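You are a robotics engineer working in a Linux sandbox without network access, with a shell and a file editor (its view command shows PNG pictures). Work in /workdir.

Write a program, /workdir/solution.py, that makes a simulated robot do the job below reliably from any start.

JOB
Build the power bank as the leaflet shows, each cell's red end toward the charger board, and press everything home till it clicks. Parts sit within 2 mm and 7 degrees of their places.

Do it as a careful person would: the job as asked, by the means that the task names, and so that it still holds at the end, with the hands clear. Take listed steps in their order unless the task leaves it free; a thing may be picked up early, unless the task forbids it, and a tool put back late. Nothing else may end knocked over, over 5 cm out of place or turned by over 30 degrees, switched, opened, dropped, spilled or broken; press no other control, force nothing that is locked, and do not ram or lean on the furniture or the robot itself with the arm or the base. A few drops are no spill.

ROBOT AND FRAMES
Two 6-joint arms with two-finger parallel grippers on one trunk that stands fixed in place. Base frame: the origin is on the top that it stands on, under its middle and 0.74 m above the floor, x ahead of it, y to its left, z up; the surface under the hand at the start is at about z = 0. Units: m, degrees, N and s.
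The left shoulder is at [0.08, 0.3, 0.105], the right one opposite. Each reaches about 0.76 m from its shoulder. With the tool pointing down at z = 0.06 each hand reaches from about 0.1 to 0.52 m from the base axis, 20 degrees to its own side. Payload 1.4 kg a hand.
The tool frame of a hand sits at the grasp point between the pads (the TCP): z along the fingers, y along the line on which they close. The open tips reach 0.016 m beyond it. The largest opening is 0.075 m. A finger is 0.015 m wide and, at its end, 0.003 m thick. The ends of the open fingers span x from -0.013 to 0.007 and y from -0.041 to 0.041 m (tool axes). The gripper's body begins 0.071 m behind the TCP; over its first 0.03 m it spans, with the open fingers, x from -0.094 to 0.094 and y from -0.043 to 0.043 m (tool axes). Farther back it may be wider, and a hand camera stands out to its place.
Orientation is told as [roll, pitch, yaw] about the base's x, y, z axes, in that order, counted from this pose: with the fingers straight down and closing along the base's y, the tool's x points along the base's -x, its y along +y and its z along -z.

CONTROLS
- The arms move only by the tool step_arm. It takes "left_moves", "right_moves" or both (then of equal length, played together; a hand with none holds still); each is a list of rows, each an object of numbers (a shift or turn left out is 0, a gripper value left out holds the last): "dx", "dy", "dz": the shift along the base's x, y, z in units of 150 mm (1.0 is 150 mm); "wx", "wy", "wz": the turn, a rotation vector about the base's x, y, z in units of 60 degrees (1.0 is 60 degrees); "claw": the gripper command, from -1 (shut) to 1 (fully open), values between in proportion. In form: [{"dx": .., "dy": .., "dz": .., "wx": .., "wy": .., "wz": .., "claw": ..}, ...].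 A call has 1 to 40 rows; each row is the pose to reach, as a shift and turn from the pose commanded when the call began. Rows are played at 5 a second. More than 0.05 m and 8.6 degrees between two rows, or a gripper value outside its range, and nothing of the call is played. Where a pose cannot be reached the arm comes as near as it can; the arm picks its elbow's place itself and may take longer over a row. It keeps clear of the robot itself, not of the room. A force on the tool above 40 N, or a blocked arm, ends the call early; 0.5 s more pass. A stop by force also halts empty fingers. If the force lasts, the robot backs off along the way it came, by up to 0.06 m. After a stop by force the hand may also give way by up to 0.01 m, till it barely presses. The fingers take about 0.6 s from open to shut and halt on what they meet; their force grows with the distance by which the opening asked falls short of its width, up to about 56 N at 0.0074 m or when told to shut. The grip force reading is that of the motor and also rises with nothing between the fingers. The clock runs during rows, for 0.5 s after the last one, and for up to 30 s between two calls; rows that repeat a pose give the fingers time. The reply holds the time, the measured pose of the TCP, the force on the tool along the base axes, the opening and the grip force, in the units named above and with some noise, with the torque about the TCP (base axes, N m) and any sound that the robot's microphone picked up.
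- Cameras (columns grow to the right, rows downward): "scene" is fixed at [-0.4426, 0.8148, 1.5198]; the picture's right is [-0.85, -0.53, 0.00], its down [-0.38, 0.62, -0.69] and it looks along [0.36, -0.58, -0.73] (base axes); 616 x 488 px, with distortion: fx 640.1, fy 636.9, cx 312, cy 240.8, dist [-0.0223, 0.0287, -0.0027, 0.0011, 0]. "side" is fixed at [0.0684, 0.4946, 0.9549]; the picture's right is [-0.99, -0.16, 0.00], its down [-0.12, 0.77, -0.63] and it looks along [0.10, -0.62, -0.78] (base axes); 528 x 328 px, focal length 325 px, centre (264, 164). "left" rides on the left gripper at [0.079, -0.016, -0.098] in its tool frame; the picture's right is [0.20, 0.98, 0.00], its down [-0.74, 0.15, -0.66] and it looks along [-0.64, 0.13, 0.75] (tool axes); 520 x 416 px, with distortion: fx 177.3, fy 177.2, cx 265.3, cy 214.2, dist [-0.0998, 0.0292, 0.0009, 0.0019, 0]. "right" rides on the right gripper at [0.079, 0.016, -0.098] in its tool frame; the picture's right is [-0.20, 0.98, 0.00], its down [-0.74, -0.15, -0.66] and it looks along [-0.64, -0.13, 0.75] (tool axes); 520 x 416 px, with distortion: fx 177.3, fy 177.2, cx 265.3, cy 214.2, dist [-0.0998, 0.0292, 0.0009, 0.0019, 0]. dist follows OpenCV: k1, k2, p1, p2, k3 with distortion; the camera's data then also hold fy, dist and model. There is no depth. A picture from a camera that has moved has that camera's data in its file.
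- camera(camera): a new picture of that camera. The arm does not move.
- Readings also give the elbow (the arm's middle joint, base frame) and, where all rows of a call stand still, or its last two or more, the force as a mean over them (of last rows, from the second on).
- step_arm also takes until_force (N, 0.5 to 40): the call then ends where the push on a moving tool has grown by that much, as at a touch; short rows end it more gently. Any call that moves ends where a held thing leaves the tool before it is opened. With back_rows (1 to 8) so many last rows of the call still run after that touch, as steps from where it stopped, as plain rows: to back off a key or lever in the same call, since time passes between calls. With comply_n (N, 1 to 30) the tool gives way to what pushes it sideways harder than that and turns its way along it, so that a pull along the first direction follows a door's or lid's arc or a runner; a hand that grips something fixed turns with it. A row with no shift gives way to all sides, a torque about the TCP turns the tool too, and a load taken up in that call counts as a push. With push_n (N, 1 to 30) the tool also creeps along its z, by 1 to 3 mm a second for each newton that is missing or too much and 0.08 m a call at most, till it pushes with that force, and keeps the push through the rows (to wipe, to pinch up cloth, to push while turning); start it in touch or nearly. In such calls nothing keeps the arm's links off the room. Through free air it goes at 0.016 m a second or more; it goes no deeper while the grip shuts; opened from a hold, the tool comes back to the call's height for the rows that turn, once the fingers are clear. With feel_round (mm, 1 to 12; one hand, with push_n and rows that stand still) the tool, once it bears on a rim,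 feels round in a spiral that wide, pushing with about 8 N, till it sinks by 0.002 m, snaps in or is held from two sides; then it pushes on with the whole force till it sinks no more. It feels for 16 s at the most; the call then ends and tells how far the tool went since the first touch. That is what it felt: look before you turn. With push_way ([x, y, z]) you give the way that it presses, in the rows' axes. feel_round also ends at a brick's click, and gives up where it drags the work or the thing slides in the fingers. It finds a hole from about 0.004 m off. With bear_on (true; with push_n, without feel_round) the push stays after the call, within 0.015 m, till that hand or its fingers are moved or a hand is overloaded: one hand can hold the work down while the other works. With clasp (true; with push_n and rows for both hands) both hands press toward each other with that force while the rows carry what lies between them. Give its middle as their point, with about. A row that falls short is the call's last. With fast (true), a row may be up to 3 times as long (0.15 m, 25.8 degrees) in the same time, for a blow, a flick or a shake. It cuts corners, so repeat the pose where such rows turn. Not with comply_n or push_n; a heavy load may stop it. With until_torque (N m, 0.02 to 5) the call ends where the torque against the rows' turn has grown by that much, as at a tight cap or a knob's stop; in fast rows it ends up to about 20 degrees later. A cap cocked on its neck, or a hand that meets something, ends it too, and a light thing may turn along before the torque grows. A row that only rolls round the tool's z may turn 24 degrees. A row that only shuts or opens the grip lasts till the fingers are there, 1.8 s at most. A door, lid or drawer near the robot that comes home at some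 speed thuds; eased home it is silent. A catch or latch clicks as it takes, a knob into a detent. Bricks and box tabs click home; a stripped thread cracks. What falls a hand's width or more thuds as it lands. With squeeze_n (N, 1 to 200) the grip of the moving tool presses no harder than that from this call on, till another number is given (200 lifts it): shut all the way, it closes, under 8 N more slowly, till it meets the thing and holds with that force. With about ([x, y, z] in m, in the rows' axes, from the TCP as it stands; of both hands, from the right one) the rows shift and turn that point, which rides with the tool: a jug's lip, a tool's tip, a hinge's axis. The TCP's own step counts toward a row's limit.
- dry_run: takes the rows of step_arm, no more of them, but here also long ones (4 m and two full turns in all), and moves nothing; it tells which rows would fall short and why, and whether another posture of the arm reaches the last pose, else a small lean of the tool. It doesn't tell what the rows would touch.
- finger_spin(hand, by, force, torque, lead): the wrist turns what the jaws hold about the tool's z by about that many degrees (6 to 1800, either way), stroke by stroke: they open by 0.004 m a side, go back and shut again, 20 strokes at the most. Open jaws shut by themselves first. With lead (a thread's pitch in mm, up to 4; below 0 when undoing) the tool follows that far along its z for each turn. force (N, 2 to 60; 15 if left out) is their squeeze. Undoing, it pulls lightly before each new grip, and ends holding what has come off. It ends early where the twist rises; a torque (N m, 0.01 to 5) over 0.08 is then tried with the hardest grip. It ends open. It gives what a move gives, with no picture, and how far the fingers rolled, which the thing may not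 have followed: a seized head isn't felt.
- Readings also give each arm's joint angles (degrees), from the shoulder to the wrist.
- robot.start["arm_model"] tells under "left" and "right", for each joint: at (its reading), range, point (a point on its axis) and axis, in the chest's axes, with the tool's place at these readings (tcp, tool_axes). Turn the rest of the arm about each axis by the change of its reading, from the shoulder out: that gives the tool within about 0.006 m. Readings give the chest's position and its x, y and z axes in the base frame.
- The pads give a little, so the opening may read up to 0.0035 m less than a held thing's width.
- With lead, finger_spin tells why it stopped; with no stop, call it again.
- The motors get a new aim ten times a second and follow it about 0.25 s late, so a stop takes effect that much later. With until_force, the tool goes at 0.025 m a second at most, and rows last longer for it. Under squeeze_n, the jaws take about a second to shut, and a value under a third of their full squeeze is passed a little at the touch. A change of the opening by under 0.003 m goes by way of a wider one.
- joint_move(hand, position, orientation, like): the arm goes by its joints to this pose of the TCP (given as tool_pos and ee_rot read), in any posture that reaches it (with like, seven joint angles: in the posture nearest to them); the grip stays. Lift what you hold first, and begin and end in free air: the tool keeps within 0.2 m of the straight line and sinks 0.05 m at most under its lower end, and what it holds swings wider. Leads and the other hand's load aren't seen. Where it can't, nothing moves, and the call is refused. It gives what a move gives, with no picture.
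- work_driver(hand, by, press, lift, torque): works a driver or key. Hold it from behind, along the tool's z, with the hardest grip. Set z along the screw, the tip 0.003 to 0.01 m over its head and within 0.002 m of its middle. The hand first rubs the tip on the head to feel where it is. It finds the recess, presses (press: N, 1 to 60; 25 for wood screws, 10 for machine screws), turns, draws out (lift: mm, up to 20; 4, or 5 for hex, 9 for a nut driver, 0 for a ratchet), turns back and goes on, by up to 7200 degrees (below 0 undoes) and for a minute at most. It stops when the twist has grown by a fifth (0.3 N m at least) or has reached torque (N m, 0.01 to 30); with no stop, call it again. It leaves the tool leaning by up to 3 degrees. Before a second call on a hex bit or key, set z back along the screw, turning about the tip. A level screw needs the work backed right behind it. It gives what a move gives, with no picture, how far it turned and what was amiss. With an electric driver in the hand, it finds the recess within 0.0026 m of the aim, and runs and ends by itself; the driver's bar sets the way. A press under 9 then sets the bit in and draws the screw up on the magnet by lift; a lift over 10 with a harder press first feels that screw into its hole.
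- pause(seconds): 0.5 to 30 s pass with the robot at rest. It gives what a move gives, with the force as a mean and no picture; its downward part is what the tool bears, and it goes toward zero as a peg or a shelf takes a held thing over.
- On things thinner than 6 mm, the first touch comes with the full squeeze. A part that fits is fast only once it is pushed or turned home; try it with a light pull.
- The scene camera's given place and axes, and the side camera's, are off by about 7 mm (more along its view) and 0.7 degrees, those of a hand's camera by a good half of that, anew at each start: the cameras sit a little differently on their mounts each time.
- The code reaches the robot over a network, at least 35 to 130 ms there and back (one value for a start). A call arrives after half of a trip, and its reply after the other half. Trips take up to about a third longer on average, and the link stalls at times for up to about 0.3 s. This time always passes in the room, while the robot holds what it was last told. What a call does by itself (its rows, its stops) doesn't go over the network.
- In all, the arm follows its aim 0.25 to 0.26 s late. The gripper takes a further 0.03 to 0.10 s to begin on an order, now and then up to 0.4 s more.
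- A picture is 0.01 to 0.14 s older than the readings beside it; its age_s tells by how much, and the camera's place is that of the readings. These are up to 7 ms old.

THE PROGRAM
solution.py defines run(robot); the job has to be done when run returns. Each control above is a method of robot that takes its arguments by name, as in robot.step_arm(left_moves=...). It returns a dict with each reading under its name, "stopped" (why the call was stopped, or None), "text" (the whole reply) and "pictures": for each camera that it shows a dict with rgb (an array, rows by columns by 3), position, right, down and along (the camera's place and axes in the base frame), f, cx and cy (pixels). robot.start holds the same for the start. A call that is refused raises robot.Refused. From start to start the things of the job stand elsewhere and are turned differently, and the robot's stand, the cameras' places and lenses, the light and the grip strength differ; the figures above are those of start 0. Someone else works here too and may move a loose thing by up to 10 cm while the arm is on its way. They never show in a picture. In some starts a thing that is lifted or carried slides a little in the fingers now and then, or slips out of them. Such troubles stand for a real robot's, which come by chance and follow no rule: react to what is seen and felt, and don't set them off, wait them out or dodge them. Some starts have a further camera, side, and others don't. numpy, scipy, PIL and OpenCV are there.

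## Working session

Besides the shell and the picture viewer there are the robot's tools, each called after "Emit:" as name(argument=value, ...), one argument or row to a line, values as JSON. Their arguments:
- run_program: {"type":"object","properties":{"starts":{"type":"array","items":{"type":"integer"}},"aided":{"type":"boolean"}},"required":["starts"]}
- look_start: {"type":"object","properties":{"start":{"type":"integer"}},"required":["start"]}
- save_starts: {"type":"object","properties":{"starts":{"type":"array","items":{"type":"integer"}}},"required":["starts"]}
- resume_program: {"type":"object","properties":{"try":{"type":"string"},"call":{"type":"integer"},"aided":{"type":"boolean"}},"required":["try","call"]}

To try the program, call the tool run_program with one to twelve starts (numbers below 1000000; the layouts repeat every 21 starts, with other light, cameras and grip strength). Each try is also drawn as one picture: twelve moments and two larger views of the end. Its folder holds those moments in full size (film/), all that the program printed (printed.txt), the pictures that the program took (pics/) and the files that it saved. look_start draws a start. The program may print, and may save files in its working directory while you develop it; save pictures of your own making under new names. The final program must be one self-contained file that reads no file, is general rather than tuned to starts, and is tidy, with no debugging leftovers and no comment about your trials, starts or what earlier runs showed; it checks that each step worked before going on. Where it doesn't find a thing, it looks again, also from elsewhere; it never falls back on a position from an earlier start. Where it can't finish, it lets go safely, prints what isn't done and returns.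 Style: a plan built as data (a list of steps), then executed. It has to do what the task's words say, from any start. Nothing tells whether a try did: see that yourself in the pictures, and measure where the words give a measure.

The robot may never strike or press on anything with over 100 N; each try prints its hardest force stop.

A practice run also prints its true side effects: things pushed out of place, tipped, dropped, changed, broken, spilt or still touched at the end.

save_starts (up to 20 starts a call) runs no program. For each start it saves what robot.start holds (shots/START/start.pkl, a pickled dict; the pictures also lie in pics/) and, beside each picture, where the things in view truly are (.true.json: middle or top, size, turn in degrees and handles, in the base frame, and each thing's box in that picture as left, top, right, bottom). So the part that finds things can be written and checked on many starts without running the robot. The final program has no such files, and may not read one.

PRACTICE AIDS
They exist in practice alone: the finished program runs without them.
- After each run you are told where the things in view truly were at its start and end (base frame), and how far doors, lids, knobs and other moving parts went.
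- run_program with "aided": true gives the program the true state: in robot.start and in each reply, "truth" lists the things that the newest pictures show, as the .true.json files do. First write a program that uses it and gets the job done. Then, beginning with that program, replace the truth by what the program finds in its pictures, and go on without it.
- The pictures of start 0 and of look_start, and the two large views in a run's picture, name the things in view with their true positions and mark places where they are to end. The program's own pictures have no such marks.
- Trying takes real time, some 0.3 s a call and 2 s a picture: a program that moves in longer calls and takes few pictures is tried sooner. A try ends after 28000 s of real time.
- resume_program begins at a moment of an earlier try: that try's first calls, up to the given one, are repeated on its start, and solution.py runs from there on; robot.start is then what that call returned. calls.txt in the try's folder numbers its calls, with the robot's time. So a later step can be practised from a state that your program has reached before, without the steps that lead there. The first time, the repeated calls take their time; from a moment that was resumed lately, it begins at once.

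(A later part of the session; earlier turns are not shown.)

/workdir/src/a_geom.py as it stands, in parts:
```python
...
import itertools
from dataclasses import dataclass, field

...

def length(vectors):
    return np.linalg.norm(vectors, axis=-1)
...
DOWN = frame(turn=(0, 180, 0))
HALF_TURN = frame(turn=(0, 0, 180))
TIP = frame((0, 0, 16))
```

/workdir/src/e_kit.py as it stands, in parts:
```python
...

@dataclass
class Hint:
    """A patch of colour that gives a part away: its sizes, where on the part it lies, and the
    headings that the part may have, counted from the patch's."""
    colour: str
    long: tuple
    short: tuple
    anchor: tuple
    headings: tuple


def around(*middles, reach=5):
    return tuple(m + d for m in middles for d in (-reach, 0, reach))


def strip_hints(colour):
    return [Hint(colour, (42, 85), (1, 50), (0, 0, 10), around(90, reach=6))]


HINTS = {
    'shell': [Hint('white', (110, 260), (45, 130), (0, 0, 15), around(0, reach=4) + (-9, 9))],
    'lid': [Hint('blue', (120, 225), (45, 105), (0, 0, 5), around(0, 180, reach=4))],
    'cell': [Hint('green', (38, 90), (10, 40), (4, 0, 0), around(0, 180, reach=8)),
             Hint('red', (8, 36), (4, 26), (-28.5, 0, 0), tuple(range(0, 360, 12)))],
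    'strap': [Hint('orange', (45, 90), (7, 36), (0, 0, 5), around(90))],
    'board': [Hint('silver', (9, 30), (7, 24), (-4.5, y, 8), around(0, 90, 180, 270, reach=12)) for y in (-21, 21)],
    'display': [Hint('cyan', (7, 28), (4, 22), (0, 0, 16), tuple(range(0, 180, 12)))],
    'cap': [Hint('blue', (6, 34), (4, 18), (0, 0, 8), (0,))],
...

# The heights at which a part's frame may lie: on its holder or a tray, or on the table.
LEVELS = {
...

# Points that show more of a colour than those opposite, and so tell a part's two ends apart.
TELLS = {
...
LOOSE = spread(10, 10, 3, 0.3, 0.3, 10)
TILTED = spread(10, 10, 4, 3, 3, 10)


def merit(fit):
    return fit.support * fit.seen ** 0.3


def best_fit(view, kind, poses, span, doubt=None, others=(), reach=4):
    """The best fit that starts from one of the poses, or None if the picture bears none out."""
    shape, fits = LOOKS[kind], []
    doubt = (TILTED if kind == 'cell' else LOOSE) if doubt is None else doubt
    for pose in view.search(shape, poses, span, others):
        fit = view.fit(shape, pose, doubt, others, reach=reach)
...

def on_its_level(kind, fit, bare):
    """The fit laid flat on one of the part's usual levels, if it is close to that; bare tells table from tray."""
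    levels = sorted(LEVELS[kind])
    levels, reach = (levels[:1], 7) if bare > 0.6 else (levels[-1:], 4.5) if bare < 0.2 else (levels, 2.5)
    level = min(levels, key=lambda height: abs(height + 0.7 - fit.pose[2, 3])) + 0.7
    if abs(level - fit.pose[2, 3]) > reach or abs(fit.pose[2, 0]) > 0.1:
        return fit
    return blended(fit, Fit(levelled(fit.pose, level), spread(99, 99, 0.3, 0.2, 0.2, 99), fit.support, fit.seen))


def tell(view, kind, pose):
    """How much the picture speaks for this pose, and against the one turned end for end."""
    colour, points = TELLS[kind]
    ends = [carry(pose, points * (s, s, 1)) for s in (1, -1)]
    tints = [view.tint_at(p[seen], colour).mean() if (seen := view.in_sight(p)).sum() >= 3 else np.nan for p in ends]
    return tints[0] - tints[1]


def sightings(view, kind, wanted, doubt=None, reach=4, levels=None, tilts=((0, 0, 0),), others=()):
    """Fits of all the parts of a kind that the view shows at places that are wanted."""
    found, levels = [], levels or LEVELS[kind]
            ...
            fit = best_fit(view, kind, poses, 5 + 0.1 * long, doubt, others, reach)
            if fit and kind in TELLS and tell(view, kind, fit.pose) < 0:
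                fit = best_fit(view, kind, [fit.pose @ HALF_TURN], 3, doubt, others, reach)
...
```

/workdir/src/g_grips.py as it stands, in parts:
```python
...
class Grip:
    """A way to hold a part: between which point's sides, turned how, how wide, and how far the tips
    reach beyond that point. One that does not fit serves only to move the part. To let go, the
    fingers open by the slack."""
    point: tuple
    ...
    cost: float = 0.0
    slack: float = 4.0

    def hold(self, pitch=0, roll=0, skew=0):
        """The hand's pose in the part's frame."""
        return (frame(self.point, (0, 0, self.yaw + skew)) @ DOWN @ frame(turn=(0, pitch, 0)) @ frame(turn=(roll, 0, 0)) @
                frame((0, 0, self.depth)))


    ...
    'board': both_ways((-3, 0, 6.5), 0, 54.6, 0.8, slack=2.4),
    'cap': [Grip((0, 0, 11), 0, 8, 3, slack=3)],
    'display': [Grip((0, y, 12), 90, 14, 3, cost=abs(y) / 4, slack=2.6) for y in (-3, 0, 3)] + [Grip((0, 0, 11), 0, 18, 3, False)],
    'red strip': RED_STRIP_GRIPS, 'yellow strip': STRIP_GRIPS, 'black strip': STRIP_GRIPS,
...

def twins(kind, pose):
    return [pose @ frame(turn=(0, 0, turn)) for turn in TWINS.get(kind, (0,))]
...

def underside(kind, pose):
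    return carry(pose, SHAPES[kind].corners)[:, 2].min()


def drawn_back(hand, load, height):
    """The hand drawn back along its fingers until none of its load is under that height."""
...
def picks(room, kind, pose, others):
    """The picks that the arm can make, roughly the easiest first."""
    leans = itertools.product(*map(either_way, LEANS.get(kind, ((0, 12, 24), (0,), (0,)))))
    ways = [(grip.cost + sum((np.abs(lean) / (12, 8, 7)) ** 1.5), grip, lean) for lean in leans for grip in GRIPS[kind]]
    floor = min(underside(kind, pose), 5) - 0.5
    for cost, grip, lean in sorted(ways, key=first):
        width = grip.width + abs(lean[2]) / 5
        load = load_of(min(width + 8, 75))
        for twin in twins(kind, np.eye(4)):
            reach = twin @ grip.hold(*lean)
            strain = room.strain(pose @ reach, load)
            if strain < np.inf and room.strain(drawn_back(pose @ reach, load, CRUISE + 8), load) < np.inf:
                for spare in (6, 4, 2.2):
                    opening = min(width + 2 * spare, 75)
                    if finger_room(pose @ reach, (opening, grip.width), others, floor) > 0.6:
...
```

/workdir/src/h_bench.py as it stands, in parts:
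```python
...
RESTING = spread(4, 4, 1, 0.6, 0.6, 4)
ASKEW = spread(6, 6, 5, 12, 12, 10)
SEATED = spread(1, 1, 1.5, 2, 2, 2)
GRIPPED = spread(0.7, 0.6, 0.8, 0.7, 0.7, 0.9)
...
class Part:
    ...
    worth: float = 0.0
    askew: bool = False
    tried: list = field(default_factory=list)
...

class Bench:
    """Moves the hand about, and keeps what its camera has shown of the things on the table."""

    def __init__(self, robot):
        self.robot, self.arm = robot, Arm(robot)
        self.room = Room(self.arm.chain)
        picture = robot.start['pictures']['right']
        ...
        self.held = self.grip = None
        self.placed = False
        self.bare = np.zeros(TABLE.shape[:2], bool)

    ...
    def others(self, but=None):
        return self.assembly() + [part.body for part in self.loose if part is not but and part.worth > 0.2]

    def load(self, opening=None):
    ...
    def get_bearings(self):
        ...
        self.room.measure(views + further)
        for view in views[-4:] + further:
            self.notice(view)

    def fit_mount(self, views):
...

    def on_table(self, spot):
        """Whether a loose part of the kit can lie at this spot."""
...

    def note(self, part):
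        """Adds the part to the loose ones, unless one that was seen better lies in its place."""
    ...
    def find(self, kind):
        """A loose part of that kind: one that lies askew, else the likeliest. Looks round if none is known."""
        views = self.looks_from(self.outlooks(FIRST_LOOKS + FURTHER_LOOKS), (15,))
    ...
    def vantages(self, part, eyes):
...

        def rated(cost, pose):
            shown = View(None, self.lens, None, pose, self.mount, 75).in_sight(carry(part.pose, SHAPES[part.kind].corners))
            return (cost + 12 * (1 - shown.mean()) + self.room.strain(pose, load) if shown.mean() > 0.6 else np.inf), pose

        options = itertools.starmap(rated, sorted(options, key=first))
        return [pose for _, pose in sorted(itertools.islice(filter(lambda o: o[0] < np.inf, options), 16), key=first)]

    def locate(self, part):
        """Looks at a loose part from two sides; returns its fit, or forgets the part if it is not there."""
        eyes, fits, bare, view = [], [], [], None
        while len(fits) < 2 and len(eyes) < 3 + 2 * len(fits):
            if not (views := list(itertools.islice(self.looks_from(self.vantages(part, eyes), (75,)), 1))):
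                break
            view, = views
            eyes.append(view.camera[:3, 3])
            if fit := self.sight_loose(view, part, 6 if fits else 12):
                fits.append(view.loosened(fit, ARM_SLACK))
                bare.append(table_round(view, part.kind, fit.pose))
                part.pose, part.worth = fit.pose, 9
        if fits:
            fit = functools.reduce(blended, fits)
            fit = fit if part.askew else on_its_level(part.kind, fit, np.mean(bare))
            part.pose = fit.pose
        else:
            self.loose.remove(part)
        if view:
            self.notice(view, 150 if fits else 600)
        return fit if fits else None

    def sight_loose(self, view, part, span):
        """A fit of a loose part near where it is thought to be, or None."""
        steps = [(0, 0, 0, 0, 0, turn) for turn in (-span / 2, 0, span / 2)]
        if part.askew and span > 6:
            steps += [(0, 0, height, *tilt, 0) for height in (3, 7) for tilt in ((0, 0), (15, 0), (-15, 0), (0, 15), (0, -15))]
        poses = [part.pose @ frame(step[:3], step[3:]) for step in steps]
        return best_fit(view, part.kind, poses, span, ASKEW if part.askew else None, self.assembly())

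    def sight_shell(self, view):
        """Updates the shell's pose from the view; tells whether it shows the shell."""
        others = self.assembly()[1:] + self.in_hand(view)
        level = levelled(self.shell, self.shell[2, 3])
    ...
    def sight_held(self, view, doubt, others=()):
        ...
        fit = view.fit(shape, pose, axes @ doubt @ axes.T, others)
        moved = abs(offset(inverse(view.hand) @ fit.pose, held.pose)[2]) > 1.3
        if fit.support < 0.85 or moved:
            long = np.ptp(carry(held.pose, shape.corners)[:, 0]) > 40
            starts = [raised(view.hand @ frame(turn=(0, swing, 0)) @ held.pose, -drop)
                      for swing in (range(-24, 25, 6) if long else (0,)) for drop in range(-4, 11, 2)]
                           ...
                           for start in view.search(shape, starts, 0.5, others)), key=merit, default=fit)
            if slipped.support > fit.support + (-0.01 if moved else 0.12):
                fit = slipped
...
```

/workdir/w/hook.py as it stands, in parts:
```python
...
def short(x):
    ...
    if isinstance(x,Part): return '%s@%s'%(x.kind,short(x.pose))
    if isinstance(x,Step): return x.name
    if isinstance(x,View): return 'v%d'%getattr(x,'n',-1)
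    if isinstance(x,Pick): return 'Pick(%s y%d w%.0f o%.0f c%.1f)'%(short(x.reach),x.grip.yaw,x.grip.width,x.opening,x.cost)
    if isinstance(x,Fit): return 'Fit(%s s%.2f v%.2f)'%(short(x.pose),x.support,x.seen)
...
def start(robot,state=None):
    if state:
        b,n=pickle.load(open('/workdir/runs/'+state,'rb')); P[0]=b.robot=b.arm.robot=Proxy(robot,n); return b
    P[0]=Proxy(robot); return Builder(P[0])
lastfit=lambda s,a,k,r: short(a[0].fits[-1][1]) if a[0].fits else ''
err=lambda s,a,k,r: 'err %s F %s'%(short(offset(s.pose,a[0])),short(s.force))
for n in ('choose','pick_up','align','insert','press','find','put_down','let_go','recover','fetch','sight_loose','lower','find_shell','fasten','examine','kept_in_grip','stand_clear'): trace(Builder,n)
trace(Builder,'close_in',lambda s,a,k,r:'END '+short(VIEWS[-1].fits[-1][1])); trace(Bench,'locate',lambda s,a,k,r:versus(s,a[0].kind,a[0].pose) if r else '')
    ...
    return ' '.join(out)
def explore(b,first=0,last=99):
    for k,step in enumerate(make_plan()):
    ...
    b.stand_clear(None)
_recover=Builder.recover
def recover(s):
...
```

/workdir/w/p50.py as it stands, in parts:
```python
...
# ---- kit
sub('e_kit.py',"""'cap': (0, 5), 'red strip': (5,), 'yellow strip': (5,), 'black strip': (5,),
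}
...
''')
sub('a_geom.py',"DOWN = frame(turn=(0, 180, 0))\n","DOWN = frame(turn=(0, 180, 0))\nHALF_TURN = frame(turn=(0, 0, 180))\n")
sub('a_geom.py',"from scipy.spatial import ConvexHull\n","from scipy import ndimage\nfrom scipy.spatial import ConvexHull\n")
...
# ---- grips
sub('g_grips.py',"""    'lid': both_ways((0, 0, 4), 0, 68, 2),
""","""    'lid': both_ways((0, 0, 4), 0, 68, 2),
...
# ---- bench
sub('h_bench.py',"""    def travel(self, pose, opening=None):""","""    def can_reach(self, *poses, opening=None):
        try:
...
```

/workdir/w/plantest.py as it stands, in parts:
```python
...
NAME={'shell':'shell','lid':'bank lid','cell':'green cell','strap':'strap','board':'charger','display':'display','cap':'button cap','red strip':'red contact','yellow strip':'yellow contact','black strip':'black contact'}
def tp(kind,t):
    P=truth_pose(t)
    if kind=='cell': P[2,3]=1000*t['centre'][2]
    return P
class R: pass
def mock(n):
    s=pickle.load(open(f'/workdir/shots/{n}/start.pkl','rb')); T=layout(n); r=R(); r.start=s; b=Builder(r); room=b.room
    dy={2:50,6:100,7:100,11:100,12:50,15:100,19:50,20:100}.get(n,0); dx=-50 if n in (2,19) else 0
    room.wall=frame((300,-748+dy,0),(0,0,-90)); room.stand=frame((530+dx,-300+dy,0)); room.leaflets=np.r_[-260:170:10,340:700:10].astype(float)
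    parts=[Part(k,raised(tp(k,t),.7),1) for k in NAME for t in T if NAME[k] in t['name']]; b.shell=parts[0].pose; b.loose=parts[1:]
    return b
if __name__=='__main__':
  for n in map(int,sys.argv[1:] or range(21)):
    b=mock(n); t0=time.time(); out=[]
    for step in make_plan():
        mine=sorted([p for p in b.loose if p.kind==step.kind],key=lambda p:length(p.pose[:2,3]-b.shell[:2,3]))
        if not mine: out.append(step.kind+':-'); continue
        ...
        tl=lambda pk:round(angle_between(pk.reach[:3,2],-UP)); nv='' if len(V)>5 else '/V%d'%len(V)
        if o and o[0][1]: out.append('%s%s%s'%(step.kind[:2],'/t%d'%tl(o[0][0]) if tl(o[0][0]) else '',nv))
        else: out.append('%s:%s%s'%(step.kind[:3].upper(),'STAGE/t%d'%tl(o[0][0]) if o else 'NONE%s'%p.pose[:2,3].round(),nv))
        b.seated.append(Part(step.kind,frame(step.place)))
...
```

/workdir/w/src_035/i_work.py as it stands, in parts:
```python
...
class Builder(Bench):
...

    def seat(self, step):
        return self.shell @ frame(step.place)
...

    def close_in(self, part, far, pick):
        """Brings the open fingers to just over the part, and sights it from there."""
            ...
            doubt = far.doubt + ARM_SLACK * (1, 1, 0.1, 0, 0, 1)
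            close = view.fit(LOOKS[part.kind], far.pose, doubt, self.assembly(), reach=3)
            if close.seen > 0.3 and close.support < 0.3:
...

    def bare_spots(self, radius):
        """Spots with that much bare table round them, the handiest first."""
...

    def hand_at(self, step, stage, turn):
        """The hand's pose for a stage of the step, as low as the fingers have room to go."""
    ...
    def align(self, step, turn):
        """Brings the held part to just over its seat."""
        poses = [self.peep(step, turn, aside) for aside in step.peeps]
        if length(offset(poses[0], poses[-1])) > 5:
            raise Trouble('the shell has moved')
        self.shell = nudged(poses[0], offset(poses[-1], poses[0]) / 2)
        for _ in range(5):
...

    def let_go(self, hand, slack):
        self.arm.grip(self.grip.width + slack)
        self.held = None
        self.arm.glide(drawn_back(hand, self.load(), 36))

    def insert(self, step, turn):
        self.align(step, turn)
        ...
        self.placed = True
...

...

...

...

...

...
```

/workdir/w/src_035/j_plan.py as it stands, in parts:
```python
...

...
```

View /workdir/w/a.png

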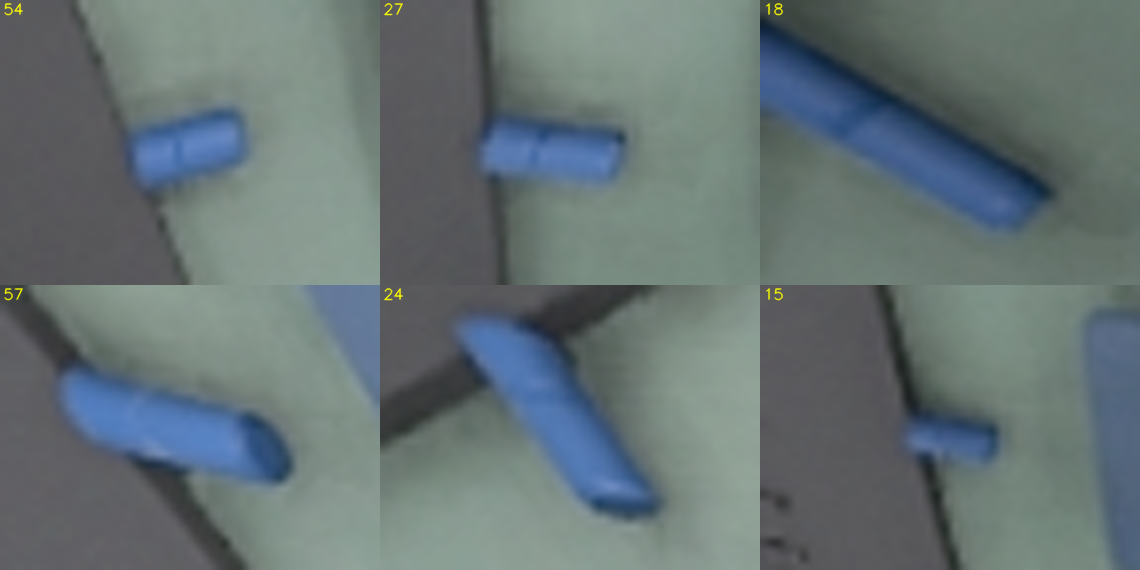

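```bash
cd /workdir/w; cat > p51.py <<'E'
from ed import *
# ---- geometry
sub('a_geom.py','''def length(vectors):''','''def laid_flat(pose):
    """The pose turned by the least angle so that one of its axes stands upright."""
    axis = pose[:3, np.abs(pose[2, :3]).argmax()]
    axis = axis * np.sign(axis[2])
    return nudged(pose, np.r_[0, 0, 0, angle_between(axis, UP) * unit(np.cross(axis, UP))])


def length(vectors):''')
sub('a_geom.py',"HALF_TURN = frame(turn=(0, 0, 180))\n","HALF_TURN = frame(turn=(0, 0, 180))\nUPRIGHT, FALLEN = frame(), frame(turn=(0, 90, 0))\n")
sub('a_geom.py',"import dataclass, field","import dataclass, field, replace")
# ---- kit
between('e_kit.py','# The heights at which','# Points that show','''# The heights at which a part's underside may lie: on its holder or a tray, or on the table.
LEVELS = {
    'shell': (0,), 'lid': (17.4, 0), 'cell': (0, 5), 'strap': (10, 0), 'board': (13, 0), 'display': (0, 5),
    'cap': (0, 5), 'red strip': (5, 0), 'yellow strip': (5, 0), 'black strip': (5, 0),
}
ANY_LEVEL = (0, 5, 11, 17, 24)

''')
sub('e_kit.py','''TILTED = spread(10, 10, 4, 3, 3, 10)
''','''TILTED = spread(10, 10, 4, 3, 3, 10)
ASKEW = spread(6, 6, 5, 12, 12, 10)


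def underside(kind, pose):
    return carry(pose, SHAPES[kind].corners)[:, 2].min()


def rests(kind, strayed):
    """The ways in which a part may rest on a level: the cap falls over easily, a strip once out of its holder."""
    return (UPRIGHT, FALLEN) if kind == 'cap' or strayed and 'strip' in kind else (UPRIGHT,)
''')
between('e_kit.py','def on_its_level','def tell(','''def on_its_level(kind, fit, bare):
    """The fit laid flat on one of the part's usual levels, if it is close to that; bare tells table from tray."""
    flat, levels = laid_flat(fit.pose), sorted(LEVELS[kind])
    levels, reach = (levels[:1], 7) if bare > 0.6 else (levels[-1:], 4.5) if bare < 0.2 else (levels, 2.5)
    lack = min((level + 0.7 - underside(kind, flat) for level in levels), key=abs)
    if abs(lack) > reach or angle_between(flat[:3, 0], fit.pose[:3, 0]) > 6:
        return fit
    return blended(fit, Fit(raised(flat, lack), spread(99, 99, 0.3, 0.2, 0.2, 99), fit.support, fit.seen))


def seam_tell(view, pose):
    """How much the picture speaks for this pose of a fallen cap: a dark seam runs round its hollow end's third."""
    eye = unit(carry(inverse(pose), view.camera[:3, 3]) * (1, 1, 0))
    arc = np.array([4 * direction(heading(eye) + turn) for turn in range(-40, 41, 20)])
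    shades = np.array([view.tint_at(carry(pose, arc + z * UP), 'black').mean() for z in np.arange(3, 12.1, 0.25)])
    ridges = shades[4:-4] - (shades[:-8] + shades[8:]) / 2
    return ridges[:12].max() - ridges[-12:].max()


''')
between('e_kit.py','def sightings(','            if fit and kind in TELLS and','''def sightings(view, kind, wanted, doubt=None, reach=4, strayed=False, others=()):
    """Fits of all the parts of a kind that the view shows at places that are wanted; strayed ones may lie anyhow."""
    found, levels = [], ANY_LEVEL if strayed else LEVELS[kind]
    for hint in HINTS[kind]:
        lays = [rest @ frame(-np.array(hint.anchor)) for rest in rests(kind, strayed)]
        for middle, long, short, angle in view.patches(hint.colour, levels[0] - underside(kind, lays[0])):
            known = any(SHAPES[kind].distance(carry(inverse(f.pose), middle)) < 5 for f in found)
            if known or not (hint.long[0] < long < hint.long[1] and hint.short[0] < short < hint.short[1] and wanted(middle)):
                continue
            poses = [frame(view.on_level(view.pixels(middle), level - underside(kind, lay)), (0, 0, angle + turn)) @ lay
                     for lay in lays for level in levels for turn in hint.headings]
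            fit = best_fit(view, kind, poses, 5 + 0.1 * long, doubt, others, reach)
''')
# ---- grips
sub('g_grips.py','''    slack: float = 4.0
''','''    slack: float = 4.0
    pitch: float = 0.0
''')
sub('g_grips.py','''        return (frame(self.point, (0, 0, self.yaw + skew)) @ DOWN @ frame(turn=(0, pitch, 0)) @ frame(turn=(roll, 0, 0)) @
                frame((0, 0, self.depth)))
''','''        return (frame(self.point, (0, 0, self.yaw + skew)) @ DOWN @ frame(turn=(0, self.pitch + pitch, 0)) @
                frame(turn=(roll, 0, 0)) @ frame((0, 0, self.depth)))
''')
sub('g_grips.py','''    """A way to hold a part: between which point's sides, turned how, how wide, and how far the tips
    reach beyond that point. One that does not fit serves only to move the part. To let go, the
    fingers open by the slack."""''','''    """A way to hold a part: between which point's sides, turned how, how wide, and how far the tips
    reach beyond that point. One that does not fit serves only to move the part; one with a pitch
    is for a part that has fallen over. To let go, the fingers open by the slack."""''')
sub('g_grips.py','''    'cap': [Grip((0, 0, 11), 0, 8, 3, slack=3)],
''','''    'cap': [Grip((0, 0, 11), 0, 8, 3, slack=3)] +
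           [Grip((0, 0, z), 0, 8, depth, False, pitch=s * pitch) for s in (-1, 1) for z, depth, pitch in ((6, -3.5, 50), (8, 1.4, 90))],
''')
sub('g_grips.py','''def underside(kind, pose):
    return carry(pose, SHAPES[kind].corners)[:, 2].min()


''','')
sub('g_grips.py','''def twins(kind, pose):''','''MOST_TILT = 40


def tilt(hand):
    return angle_between(hand[:3, 2], -UP)


def rest_for(hold):
    """How to set down a part that is held so: as upright as the hand allows, if it then stands, else on its side."""
    excess = tilt(hold) - MOST_TILT
    angle = 0 if excess < 0 else excess if excess < 15 else 90
    return frame(turn=angle * unit(np.cross(hold[:3, 2], -UP)))


def twins(kind, pose):''')
between('g_grips.py',"    leans = itertools.product(","                for spare in",'''    leans = itertools.product(*map(either_way, LEANS.get(kind, ((0, 12, 24), (0,), (0,)))))
    ways = [(grip.cost + sum((np.abs(lean) / (12, 8, 7)) ** 1.5), grip, lean)
            for lean in leans for grip in GRIPS[kind] if not (grip.pitch and any(lean))]
    floor = min(underside(kind, pose), 5) - 0.5
    for cost, grip, lean in sorted(ways, key=first):
        width = grip.width + abs(lean[2]) / 5
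        load = load_of(min(width + 8, 75))
        for twin in twins(kind, np.eye(4)):
            reach = twin @ grip.hold(*lean)
            strain = room.strain(pose @ reach, load) if tilt(pose @ reach) < MOST_TILT + 2 else np.inf
            if strain < np.inf and room.strain(drawn_back(pose @ reach, load, CRUISE + 8), load) < np.inf:
''')
# ---- bench
sub('h_bench.py','ASKEW = spread(6, 6, 5, 12, 12, 10)\n','')
sub('h_bench.py','''    askew: bool = False''','''    strayed: bool = False''')
sub('h_bench.py','''class Bench:''','''@dataclass
class Posture:
    """A way in which a part may lie: poses to search from, their doubt, its odds, and the sights that bore it out."""
    poses: list
    doubt: np.ndarray
    odds: float
    sights: list = field(default_factory=list)

    @property
    def weight(self):
        return self.odds * sum(merit(fit) for _, fit in self.sights)


def postures(part):
    """The ways in which a part that is roughly known may lie."""
    flat, middle = laid_flat(part.pose), SHAPES[part.kind].middle
    ways = [Posture([nudged(flat, (0, 0, 0, 0, 0, turn)) for turn in (-6, 0, 6)], None, 1)]
    for rest in rests(part.kind, part.strayed):
        if part.strayed or abs(rest[2, 2] - flat[2, 2]) > 0.5:
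            ways.append(Posture([frame(part.middle, (0, 0, yaw)) @ rest @ frame(-middle) for yaw in range(0, 360, 15)], None, 0.97))
    if part.strayed:
        steps = [(0, 0, height, *lean, 0) for height in (0, 6) for lean in ((0, 0), (15, 0), (-15, 0), (0, 15), (0, -15))]
        ways.append(Posture([nudged(part.pose, step) for step in steps], ASKEW, 0.9))
    return ways


class Bench:''')
sub('h_bench.py','''    def __init__(self, robot):
        self.robot, self.arm = robot, Arm(robot)
''','''    def __init__(self, robot, todo):
        self.robot, self.arm, self.todo = robot, Arm(robot), todo
''')
sub('h_bench.py','''        self.placed = False
        self.bare''','''        self.bare''')
sub('h_bench.py','''        return self.assembly() + [part.body for part in self.loose if part is not but and part.worth > 0.2]
''','''        bodies = [part.body for part in self.loose if part is not but and part.worth > 0.2]
        return bodies if but and but.kind == 'shell' else bodies + self.assembly()
''')
sub('h_bench.py','''        for view in views[-4:] + further:
            self.notice(view)
''','''        for view in views + further:
            self.notice(view, 600 * (view in views[-4:] + further))
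''')
between('h_bench.py','    def on_table(','    def note(','''    def in_shell(self, spot):
        return (np.abs(carry(inverse(self.shell), spot)[:2]) < (89, 34)).all()

    def on_table(self, spot):
        """Whether a part of the kit can lie at this spot."""
        ahead, aside = carry(inverse(self.room.stand), spot)[:2]
        free = np.abs(self.room.leaflets - aside).min(initial=99) > 10
        return -750 < carry(inverse(self.room.wall), spot)[0] < 0 and ahead < 35 * free and spot[0] > 0

    def notice(self, view, within=600, strayed=None):
        """Takes note of the bare table and the loose parts near the hand; the strayed kind may also be in the shell."""
        def wanted(spot):
            return length((spot - view.hand[:3, 3])[:2]) < within and self.on_table(spot) and (kind == strayed or not self.in_shell(spot))

        self.bare |= view.shows('table', TABLE.reshape(-1, 3)).reshape(self.bare.shape) == 1
        for kind in dict.fromkeys(step.kind for step in self.todo):
            seats = [Part(kind, self.shell @ part.pose).middle for part in self.seated if part.kind == kind]
            for fit in sightings(view, kind, wanted, strayed=kind == strayed, others=self.assembly() * (kind == strayed)):
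                part = Part(kind, fit.pose, merit(fit) ** 4 * 200 / length(fit.pose[:3, 3] - view.camera[:3, 3]))
                part.strayed = self.in_shell(part.middle) or kind == strayed and 'strip' in kind
                if all(length(part.middle - seat) > 12 for seat in seats):
                    self.note(part)

''')
sub('h_bench.py','"""A loose part of that kind: one that lies askew, else the likeliest.','"""A loose part of that kind: one that has strayed, else the likeliest.')
sub('h_bench.py','''            self.notice(view)
        return max(known, key=lambda part: (part.askew, part.worth))''','''            self.notice(view, strayed=kind)
        return max(known, key=lambda part: (part.strayed, part.worth))''')
between('h_bench.py','        def rated(','    def sight_shell(','''        def rated(cost, pose):
            view, corners = View(None, self.lens, None, pose, self.mount, 75), carry(part.pose, SHAPES[part.kind].corners)
            if view.in_sight(corners).mean() < 0.6:
                return np.inf, pose
            return cost + 12 * (1 - view.in_sight(corners, self.assembly()).mean()) + self.room.strain(pose, load), pose

        options = itertools.starmap(rated, sorted(options, key=first))
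        return [pose for _, pose in sorted(itertools.islice(filter(lambda o: o[0] < np.inf, options), 16), key=first)]

    def locate(self, part):
        """Looks at a loose part from two sides; returns its fit, or forgets the part if it is not there."""
        views, ways, shown = [], postures(part), 0
        while shown < 2 and len(views) < 3 + 2 * shown:
            eyes = [view.camera[:3, 3] for view in views]
            if not (view := next(self.looks_from(self.vantages(part, eyes), (75,)), None)):
                break
            views.append(view)
            for way in ways:
                if fit := best_fit(view, part.kind, way.poses, 8 if way.sights else 12, way.doubt, self.assembly()):
                    way.poses = [nudged(fit.pose, (0, 0, 0, 0, 0, turn)) for turn in (-3, 0, 3)]
                    way.sights.append((view, fit))
            likeliest = max(ways, key=lambda way: way.weight)
            if shown := len(likeliest.sights):
                part.pose, part.worth = likeliest.sights[-1][1].pose, 9
        if not shown:
            self.loose.remove(part)
            for view in views:
                self.notice(view, strayed=part.kind if part.strayed else None)
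            return None
        _, fit = max((self.fused(part.kind, way, views) for way in ways if way.sights), key=first)
        if part.kind == 'cap' and abs(fit.pose[2, 2]) < 0.5:
            other = fit.pose @ frame((0, 0, 15), (180, 0, 0))
            fit.pose = max(fit.pose, other, key=lambda pose: sum(seam_tell(view, pose) for view in views))
        part.pose = fit.pose
        self.notice(views[-1], 150)
        return fit

    def fused(self, kind, way, views):
        """How well all the views bear a posture out, and the fit that its sights give together."""
        fit = functools.reduce(blended, [view.loosened(fit, ARM_SLACK) for view, fit in way.sights])
        if way.doubt is None and not self.in_shell(fit.pose[:3, 3]):
            fit = on_its_level(kind, fit, np.mean([table_round(view, kind, seen.pose) for view, seen in way.sights]))
        return way.odds * sum(view.fit(LOOKS[kind], fit.pose, ARM_SLACK, self.assembly(), reach=2).support for view in views), fit

''')
sub('h_bench.py','''        moved = abs(offset(inverse(view.hand) @ fit.pose, held.pose)[2]) > 1.3
        if fit.support < 0.85 or moved:
''','''        moved = abs(offset(inverse(view.hand) @ fit.pose, held.pose)[2]) > 1.3
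        margin = 0.3 if 'strip' in held.kind else -0.01 if moved else 0.12
        if fit.support + margin < 0.97 or margin < 0:
''')
sub('h_bench.py','fit.support + (-0.01 if moved else 0.12)','fit.support + margin')
# ---- work
between('i_work.py','    def seat(','    def close_in(','''    def __init__(self, robot, todo):
        super().__init__(robot, todo)
        self.placed = False
        self.fumbles = 0

    def seat(self, step):
        return self.shell @ frame(step.place)

    def landings(self, step, hold, grip):
        return landings(self.room, step.kind, hold, grip, [self.seat(step) @ stage for stage in step.stages], self.assembly())

    def turn_for(self, step, hold, grip):
        """The turn with which a part that is held so can go to its seat, or None."""
        for _, turn in self.landings(step, hold, grip)[:3]:
            if self.can_reach(*(self.seat(step) @ step.stages[k] @ turn @ hold for k in (0, -1))):
                return turn
        return None

    def has_headroom(self, hand):
        """Whether the hand's body is over bare table wherever it comes as low as the holders."""
        balls = carry(hand, HAND_BALLS[:, :3])
        return all(self.bare[length((TABLE - ball)[..., :2]) < 22].all() for ball in balls[balls[:, 2] - HAND_BALLS[:, 3] < 18])

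    def options(self, part, step):
        """Picks of the part, the easiest first, each with how often the part has to be laid down on its way."""
        options, costs = [], {}
        for pick in itertools.islice(picks(self.room, part.kind, part.pose, self.others(part)), 32):
            if self.has_headroom(part.pose @ pick.reach):
                key = pick.hold.tobytes()
                if key not in costs:
                    costs[key] = min((cost for cost, _ in self.landings(step, pick.hold, pick.grip)), default=np.inf)
                stops = 0 if costs[key] < np.inf else 1 if rest_for(pick.hold)[2, 2] > 0.5 else 2
                failures = sum(np.allclose(pick.reach, reach) for reach in part.tried)
                options.append((pick.cost + 3 * failures + (RESTAGING * stops or costs[key]), pick, stops))
        return [option[1:] for option in sorted(options, key=first)]

    def choose(self, step):
        """Finds a part for the step and looks at it closely; returns that part, its fit, and how to pick it."""
        for _ in range(8):
            part = self.find(step.kind)
            if fit := self.locate(part):
                for pick, stops in self.options(part, step)[:12]:
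                    if (self.can_reach(part.pose @ pick.reach, opening=pick.opening) and
                            (stops or self.turn_for(step, pick.hold, pick.grip) is not None)):
                        part.tried.append(pick.reach)
                        return part, fit, pick
                part.worth = 0.3
        raise Trouble(f'no {step.kind} was found that can be reached')

    def is_handy(self, shell, limit):
        """Whether the arm's strain stays under the limit at all the seats still to fill, with the shell lying so."""
        return all(any(self.room.strain(seat @ grip.hold(), load_of(grip.width, step.kind, grip.hold())) < limit
                       for seat in twins(step.kind, shell @ frame(step.place))
                       for grip in GRIPS[step.kind] if grip.fits and not grip.cost) for step in self.todo)

    def choose_shell(self, step):
        """If the shell lies awkwardly and there is a better place for it: the shell, its fit, and how to pick it."""
        if not self.is_handy(self.shell, 2.6):
            self.find_shell()
            shell = Part('shell', self.shell)
            options = itertools.islice(picks(self.room, 'shell', self.shell, self.others(shell)), 12)
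            for pick in sorted(options, key=lambda pick: pick.cost):
                if (self.can_reach(self.shell @ pick.reach, opening=75) and
                        self.resting_place(step, shell, pick.hold, pick.grip) is not None):
                    return shell, Fit(self.shell, ARM_SLACK), pick
        return None

''')
sub('i_work.py','close = view.fit(LOOKS[part.kind], far.pose, doubt, self.assembly(), reach=3)','close = view.fit(LOOKS[part.kind], far.pose, doubt, self.others(part), reach=3)')
sub('i_work.py','''        self.loose.remove(part)
        self.held, self.grip = Part(part.kind, inverse(pick.hold @ frame(slip))), pick.grip
''','''        self.loose = [other for other in self.loose if other is not part]
        self.held, self.grip, self.fumbles = Part(part.kind, inverse(pick.hold @ frame(slip))), pick.grip, 0
''')
between('i_work.py','    def bare_spots(','    def hand_at(','''    def bare_poses(self, kind, rest):
        """Poses in which a thing would lie on bare table with room all round, the handiest first."""
        spots = TABLE[::3, ::3]
        shell = SHAPES['shell'].distance(carry(inverse(self.shell), TABLE))
        free = self.bare | (shell < 8) if kind == 'shell' else self.bare & (shell > 0)
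        for part in self.loose:
            free &= SHAPES[part.kind].distance(carry(inverse(part.pose), TABLE + (0, 0, part.middle[2]))) > 2
        room = 5 * cv2.distanceTransform(np.pad(free, 1).astype(np.uint8), cv2.DIST_L2, 5)[1:-1, 1:-1]
        turns, costs = [frame(turn=(0, 0, yaw)) @ rest for yaw in range(0, 360, 15)], []
        for turn in turns:
            outline = cv2.convexHull(np.rint(carry(turn, SHAPES[kind].corners)[:, 1::-1] / 5).astype(np.int32) + 20)
            margin = cv2.erode(room, cv2.fillConvexPoly(np.zeros((41, 41), np.uint8), outline, 1))[::3, ::3]
            out = spots - self.arm.chain.foot
            cost = np.abs(length(out) - 250) / 60 + np.abs(unit(out) @ turn[:3, 0]) / 2
            if kind == 'shell':
                cost += length(spots - self.shell[:3, 3]) / 60 + angle_between(turn[:3, 0], self.shell[:3, 0]) / 90
            costs.append(np.where((margin > 12) & (spots[..., 1] < -20), cost + np.maximum(25 - margin, 0) / 5, np.inf))
        for index in np.argsort(costs, axis=None)[:np.isfinite(costs).sum()]:
            k, i, j = np.unravel_index(index, np.shape(costs))
            yield frame(spots[i, j] + (0, 0, 0.7 - underside(kind, turns[k]))) @ turns[k]

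    def resting_place(self, step, thing, hold, grip):
        """A pose on the bare table for a thing that is held so, if possible one that takes the work further; or None."""
        def within_reach(pose):
            hand = pose @ hold
            return (self.room.strain(hand, load) < limit and self.room.strain(drawn_back(hand, load, CRUISE), load) < limit and
                    finger_room(hand, (opening,), self.others(thing)) > 2 and self.has_headroom(hand))

        def helps(pose):
            if thing.kind == 'shell':
                return self.is_handy(pose, 1.8)
            return any(stops <= (rest[2, 2] < 0.5) for _, stops in self.options(Part(thing.kind, laid_flat(pose)), step)[:1])

        rest, load, opening = rest_for(hold), load_of(grip.width, thing.kind, hold), min(grip.width + 10, 75)
        limit = 4 if tilt(rest @ hold) < 30 else 12
        poses, others = itertools.tee(filter(within_reach, itertools.islice(self.bare_poses(thing.kind, rest), 3000)))
        poses = itertools.chain(filter(helps, itertools.islice(poses, 1000 if thing.kind == 'shell' else 60)), others if self.held else ())
        return next((pose for pose in itertools.islice(poses, 12) if self.can_reach(pose @ hold, opening=opening)), None)

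    def put_down(self, step):
        """Lays the held thing on the table."""
        kind = self.held.kind
        for _ in range(5):
            if (pose := self.resting_place(step, self.held, inverse(self.held.pose), self.grip)) is None:
                break
            self.travel(raised(pose @ inverse(self.held.pose), CRUISE))
            view = self.look()
            sure = self.sight_held(view, GRIPPED)
            under = carry(pose, SHAPES[kind].corners) * (1, 1, 0)
            shown = view.shows('table', under[view.in_sight(under, self.in_hand(view))])
            if not len(shown) or shown.mean() > 0.8:
                hand = pose @ inverse(self.held.pose)
                hand = raised(hand, max(0, 0.5 - finger_room(hand, (self.grip.width,), [], 0)))
                self.arm.glide(hand)
                self.arm.grip(self.grip.width + 10)
                self.leave(laid_flat(pose), not sure)
                return self.withdraw(hand)
            self.bare[length((TABLE - pose[:3, 3])[..., :2]) < 20] = False
        raise Trouble(f'there is no room to lay the {kind} down')

    def leave(self, pose, strayed):
        """Takes note that the thing that was held now lies at about this pose."""
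        if self.held.kind == 'shell':
            self.shell = levelled(pose)
        else:
            self.loose.append(Part(self.held.kind, pose, 20, strayed))
        self.held = None

    def withdraw(self, hand):
        self.arm.glide(drawn_back(hand, self.load(), 36))

    def fetch(self, step):
        """Gets a part into the hand so that it can go to its seat; returns its turn there."""
        for _ in range(5):
            if not self.held:
                part, far, pick = self.choose_shell(step) or self.choose(step)
                self.close_in(part, far, pick)
                self.pick_up(part, pick)
            if self.held.kind == step.kind and (turn := self.turn_for(step, inverse(self.held.pose), self.grip)) is not None:
                return turn
            self.put_down(step)
        raise Trouble(f'the {step.kind} cannot be turned to suit its seat')

''')
sub('i_work.py','''        poses = [self.peep(step, turn, aside) for aside in step.peeps]
        if length(offset(poses[0], poses[-1])) > 5:
            raise Trouble('the shell has moved')
''','''        poses = []
        for aside in step.peeps:
            with contextlib.suppress(Unreachable):
                poses.append(self.peep(step, turn, aside))
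        if not poses or length(offset(poses[0], poses[-1])) > 5:
            raise Trouble('the shell has moved')
''')
sub('i_work.py','''    def let_go(self, hand, slack):
        self.arm.grip(self.grip.width + slack)
        self.held = None
        self.arm.glide(drawn_back(hand, self.load(), 36))

''','')
sub('i_work.py','''        self.placed = True
        self.let_go(hands[-1], self.grip.slack)
''','''        self.held, self.placed = None, True
        self.arm.grip(self.grip.width + self.grip.slack)
        self.withdraw(hands[-1])
''')
between('i_work.py','    def pressing_pose(','    def press(','''    def pressing_pose(self, step, point):
        """The shut hand on a point of the seated part; it keeps clear of the rest, and crosses a part that is thin."""
        def cost(hand):
            thin = np.ptp(carry(inverse(hand) @ self.seat(step), SHAPES[step.kind].corners)[:, 1]) < 6
            return (self.room.strain(hand, load_of(0)) + length(offset(hand, now)[3:]) / 60 + tilt(hand) / 6 +
                    9 * thin + 9 * (finger_room(hand, (0,), self.assembly()) < 0.3))

        now = self.arm.pose
        return min((self.seat(step) @ Grip(point, yaw, 0, -2).hold(pitch)
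                    for yaw in range(0, 360, 90) for pitch in either_way((0, 12, 24))), key=cost)

''')
sub('i_work.py','''        arm.play([arm.solve(hand)])
        arm.glide(drawn_back(hand, load, 36))
''','''        arm.play([arm.solve(hand)])
        self.withdraw(hand)
''')
between('i_work.py','    def fasten(','    def stand_clear(','''    def seems_placed(self, step):
        """Whether a picture leaves it likely that the part lies on its seat."""
        view = self.look()
        self.sight_shell(view)
        fit = view.fit(LOOKS[step.kind], self.seat(step), SEATED, self.assembly())
        return fit.support > 0.3 or fit.seen < 0.3

    def fasten(self, step, clicks):
        """Presses the placed part home; tells whether it is there."""
        level = all(self.arm.clicks > clicks or self.seems_placed(step) and self.press(step, point, clicks) for point in step.presses)
        return self.arm.clicks > clicks or level and not step.clicks

    def examine(self, step):
        """Looks at a part that did not go home. Unless it lies well and is worth pressing again, it counts as loose."""
        if step.kind != 'lid':
            self.find_shell()
        part = Part(step.kind, self.seat(step), 20, strayed=True)
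        self.loose.append(part)
        self.placed, self.fumbles = False, self.fumbles + 1
        if self.locate(part) and self.fumbles < 3:
            error = min((offset(twin, self.seat(step)) for twin in twins(step.kind, part.pose)), key=length)
            if length(error[:2]) < 1.8 and error[2] < 3 and length(error[3:]) < 9:
                self.loose.remove(part)
                self.placed = True

    def recover(self):
        """After a mishap: rises clear and finds the arm's aim again; notes a part that is lost, or needs a new grip."""
        arm, hand = self.arm, self.arm.pose
        with contextlib.suppress(Trouble):
            arm.grip(0 if self.held or arm.opening < 1.5 else arm.opening + 3)
        with contextlib.suppress(Trouble):
            arm.settle(drawn_back(hand, self.load(), CRUISE), within=1, tries=4)
        self.fumbles += 1
        if self.held and not self.gripping(self.grip):
            pose = laid_flat(hand @ self.held.pose)
            self.leave(raised(pose, 11 * self.in_shell(pose[:3, 3]) - underside(self.held.kind, pose)), True)
        elif self.held and self.fumbles > 2:
            self.grip = replace(self.grip, fits=False)

    def do(self, step):
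        """Carries a step out, trying again after each mishap."""
        self.placed, clicks = False, self.arm.clicks
        for _ in range(12):
            try:
                if not self.placed:
                    turn = self.fetch(step)
                    clicks = self.arm.clicks
                    self.insert(step, turn)
                if self.fasten(step, clicks):
                    return self.seated.append(Part(step.kind, frame(step.place)))
                self.examine(step)
            except Trouble as trouble:
                print(f'{step.name}: {trouble}')
                self.recover()
        raise Trouble(f'the {step.name} could not be put in')

''')
sub('i_work.py','''    def stand_clear(self, step):
        """Lays down what the hand still holds, and lifts the hand away."""
        if self.held:
            with contextlib.suppress(Trouble):
                self.put_down(step)
''','''    def stand_clear(self):
        """Lays down what the hand still holds, and lifts the hand away."""
        if self.held:
            with contextlib.suppress(Trouble):
                self.put_down(self.todo[0])
''')
# ---- plan
sub('j_plan.py','''def make_plan():''','''def turned_in(way, beyond):
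    """A strip only just fits between the walls: it enters turned, is squared up, and slides that way to its backing."""
    start, end = -14 * way, beyond * way
    return [frame((x, 0, z), (0, 0, yaw)) for x, z, yaw in ((start, 24, 22), (start, 9.8, 22), (end, 9.8, 0), (end / 2, 0, 0))]


def make_plan():''')
between('j_plan.py',"    plan += [Step(kind, kind","    plan += [Step(f'{lane}",'''    plan += [Step(kind, kind, (x, 0, 3.9), turned_in(way, beyond), [(-5 * way, y, 17) for y in (20, -20)], (4, 8, 12), clicks=False)
             for kind, x, way, beyond in (('red strip', -56, -1, 1.2), ('yellow strip', 14, 0, 0), ('black strip', 84, 1, 1.7))]
''')
sub('j_plan.py',"straight_down(10), [(0, 0, 6)], FIRMLY)","straight_down(10), [(0, y, 6) for y in (0, 22, -22)], FIRMLY)")
between('j_plan.py','def run(robot):',None,'''def run(robot):
    plan = make_plan()
    builder = Builder(robot, plan)
    try:
        builder.get_bearings()
        while plan:
            builder.do(plan[0])
            print(f'{plan.pop(0).name}: in place')
    except (Trouble, robot.Refused) as trouble:
        print(f'Stopped: {trouble}. Not done: {", ".join(step.name for step in plan)}.')
    builder.stand_clear()
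''')
E
python p51.py && sh mk.sh
python - <<'E'
import re
f='/workdir/w/hook.py'; s=open(f).read()
s=s.replace("P[0]=b.robot=b.arm.robot=Proxy(robot,n); return b","P[0]=b.robot=b.arm.robot=Proxy(robot,n); b.todo=make_plan()[len(b.seated):]; b.fumbles=0; return b")
s=s.replace("return Builder(P[0])","return Builder(P[0],make_plan())")
s=s.replace("'let_go','recover'","'choose_shell','resting_place','seems_placed','recover'").replace("'sight_loose',","'fused',")
s=s[:s.index("def explore")]+'''def explore(b,last=99):
    while b.todo and len(b.seated)<=last:
        step=b.todo[0]
        try: b.do(step)
        except Trouble as e:
            log('STEP FAILED',step.name,e); save(b,'failed'); break
        b.todo.pop(0); b.look(); log('STATE',step.name,report(b)); save(b,len(b.seated))
    b.stand_clear(); b.look()
'''+s[s.index("_recover=Builder.recover"):]
s=s.replace("    if isinstance(x,Step): return x.name\n","    if isinstance(x,Step): return x.name\n    if isinstance(x,Posture): return 'way(%.2f,%d)'%(x.odds,len(x.sights))\n")
open(f,'w').write(s)
f='/workdir/w/plantest.py'; s=open(f).read()
s=s.replace("b=Builder(r); room","b=Builder(r,make_plan()); b.can_reach=lambda *a,**k:True; room")
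s=s.replace("b.loose=parts[1:]\n","b.loose=parts[1:]\n    b.bare=(TABLE[...,0]<525+dx)&(TABLE[...,1]>-745+dy)&(TABLE[...,1]<-20)&(length(TABLE-b.arm.chain.foot)>70)\n    for p in parts: b.bare&=SHAPES[p.kind].distance(carry(inverse(p.pose),TABLE+(0,0,p.middle[2])))>{'lid':16,'board':14,'strap':12}.get(p.kind,22 if 'strip' in p.kind else 2)\n")
s=s.replace("    for step in make_plan():\n","    if not b.is_handy(b.shell,2.6):\n        b.find_shell=lambda:None; c=b.choose_shell(None); P=b.resting_place(None,c[0],c[2].hold,c[2].grip) if c else None\n        out.append('SHELL '+(str(offset(P,b.shell).round()[[0,1,5]])+str(c[2].reach[:3,3].round()) if c else 'STUCK')+'%.0fs'%(time.time()-t0)); b.shell=P if c else b.shell\n    for step in make_plan():\n")
s=s.replace("if o and o[0][1]:","if o and not o[0][1]:").replace("'STAGE/t%d'%tl(o[0][0])","'STAGE%d/t%d'%(o[0][1],tl(o[0][0]))")
s=s.replace("def tp(kind,t):\n    P=truth_pose(t)\n","def tp(kind,t):\n    P=truth_pose(t)\n    if kind=='cap' and t['tilt']>80: P=frame(1000*np.array(t['centre']),(0,0,t['yaw']))@FALLEN@frame((0,0,-7.5))\n")
open(f,'w').write(s)
E
(python plantest.py 0 1 2 3 4 5 6 7 8 9 10 > /tmp/a.txt 2>&1 & python plantest.py 11 12 13 14 15 16 17 18 19 20 > /tmp/b.txt 2>&1; wait); cat /tmp/a.txt /tmp/b.txt
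```

```text
0 30s SHELL [-14. -20.  12.][ 0.  0. 14.]1s bo/t12 ca/t10 di re ye bl ce/t24 CEL:STAGE1/t0 ce/t17 CEL:STAGE1/t0 ce/t12 ce/t24 st st li
1 30s SHELL [69.  6. 77.][-0.  0. 14.]1s bo ca di re ye bl ce ce ce ce ce/t12 ce/t12 st st/t12 li
2 24s bo ca/t10 di re ye bl ce ce ce ce/t12 ce/t12 CEL:STAGE1/t27 st strap:- li
3 21s bo cap:- di re ye bl/t12 ce/t12 ce ce ce ce/t12 ce/t12 st st li
4 22s bo ca di/t16 re ye bl ce ce ce ce ce ce/t17 st st/t12 li
5 22s bo cap:- di/t16 re ye bl/t12 ce/t12 ce ce ce/t12 ce/t17 CEL:STAGE1/t35 st/t10 st li
6 14s SHELL [-1. 10. -8.][-0.  0. 14.]1s bo ca di re ye bl/t12 ce CEL:STAGE1/t0 ce/t17 ce ce/t12 ce/t24 st st/t10 li
7 24s bo CAP:STAGE2/t90 di/t16 re ye/t12 bl/t24 ce/t17 ce ce/t12 CEL:STAGE1/t24 ce CEL:STAGE1/t27 st/t10 st li
8 19s SHELL [28. -7. 24.][-0.  0. 14.]1s bo ca di re ye bl ce ce ce/t12 ce ce/t12 CEL:STAGE1/t35 st st/t10 li
9 22s SHELL [ -17. -197.   19.][ 0.  0. 14.]1s bo ca DIS:STAGE1/t26 re ye bl ce/t12 ce ce ce/t17 ce/t24 ce st st/t12 li
10 18s bo ca di/t26 re ye bl ce ce ce ce/t12 ce ce/t17 st st/t10 li
11 23s bo cap:- di/t26 re ye bl ce ce ce ce/t12 ce/t12 ce/t24 st st li
12 21s bo ca di re ye bl ce/t12 ce/t12 ce ce ce ce/t17 st st li
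13 32s bo ca di re ye bl ce/t24 ce ce/t12 ce/t17 CEL:STAGE1/t35 ce/t17 st st li
14 26s bo ca di/t26 re ye bl ce/t12 ce ce ce ce ce/t17 st st/t10 li
15 30s bo ca/t12 di re ye bl/t12 ce/t12 ce/t12 ce/t12 ce/t17 ce/t12 ce/t24 st/t10 st/t16 li
16 20s SHELL [ 15.  52. -60.][ 0.  0. 14.]1s bo ca di re ye bl ce ce/t12 ce ce/t12 ce/t17 CEL:STAGE1/t27 st/t10 st/t10 li
17 20s bo ca/t12 di re ye bl ce/t12 ce ce ce ce/t12 CEL:STAGE1/t24 st/t10 st/t16 li
18 21s bo ca/t24 di re ye bl ce/t24 ce/t12 ce ce/t12 ce ce st/t10 st/t16 li
19 22s SHELL [ 3. 29. -2.][-0.  0. 14.]1s bo ca di/t10 re ye bl ce/t12 ce ce/t12 ce/t12 ce/t17 ce/t17 st strap:- li
20 19s SHELL [29. 79. 14.][ 0.  0. 14.]2s bo ca di/t12 re ye bl ce ce ce/t12 ce ce/t12 CEL:STAGE1/t24 st st li
```

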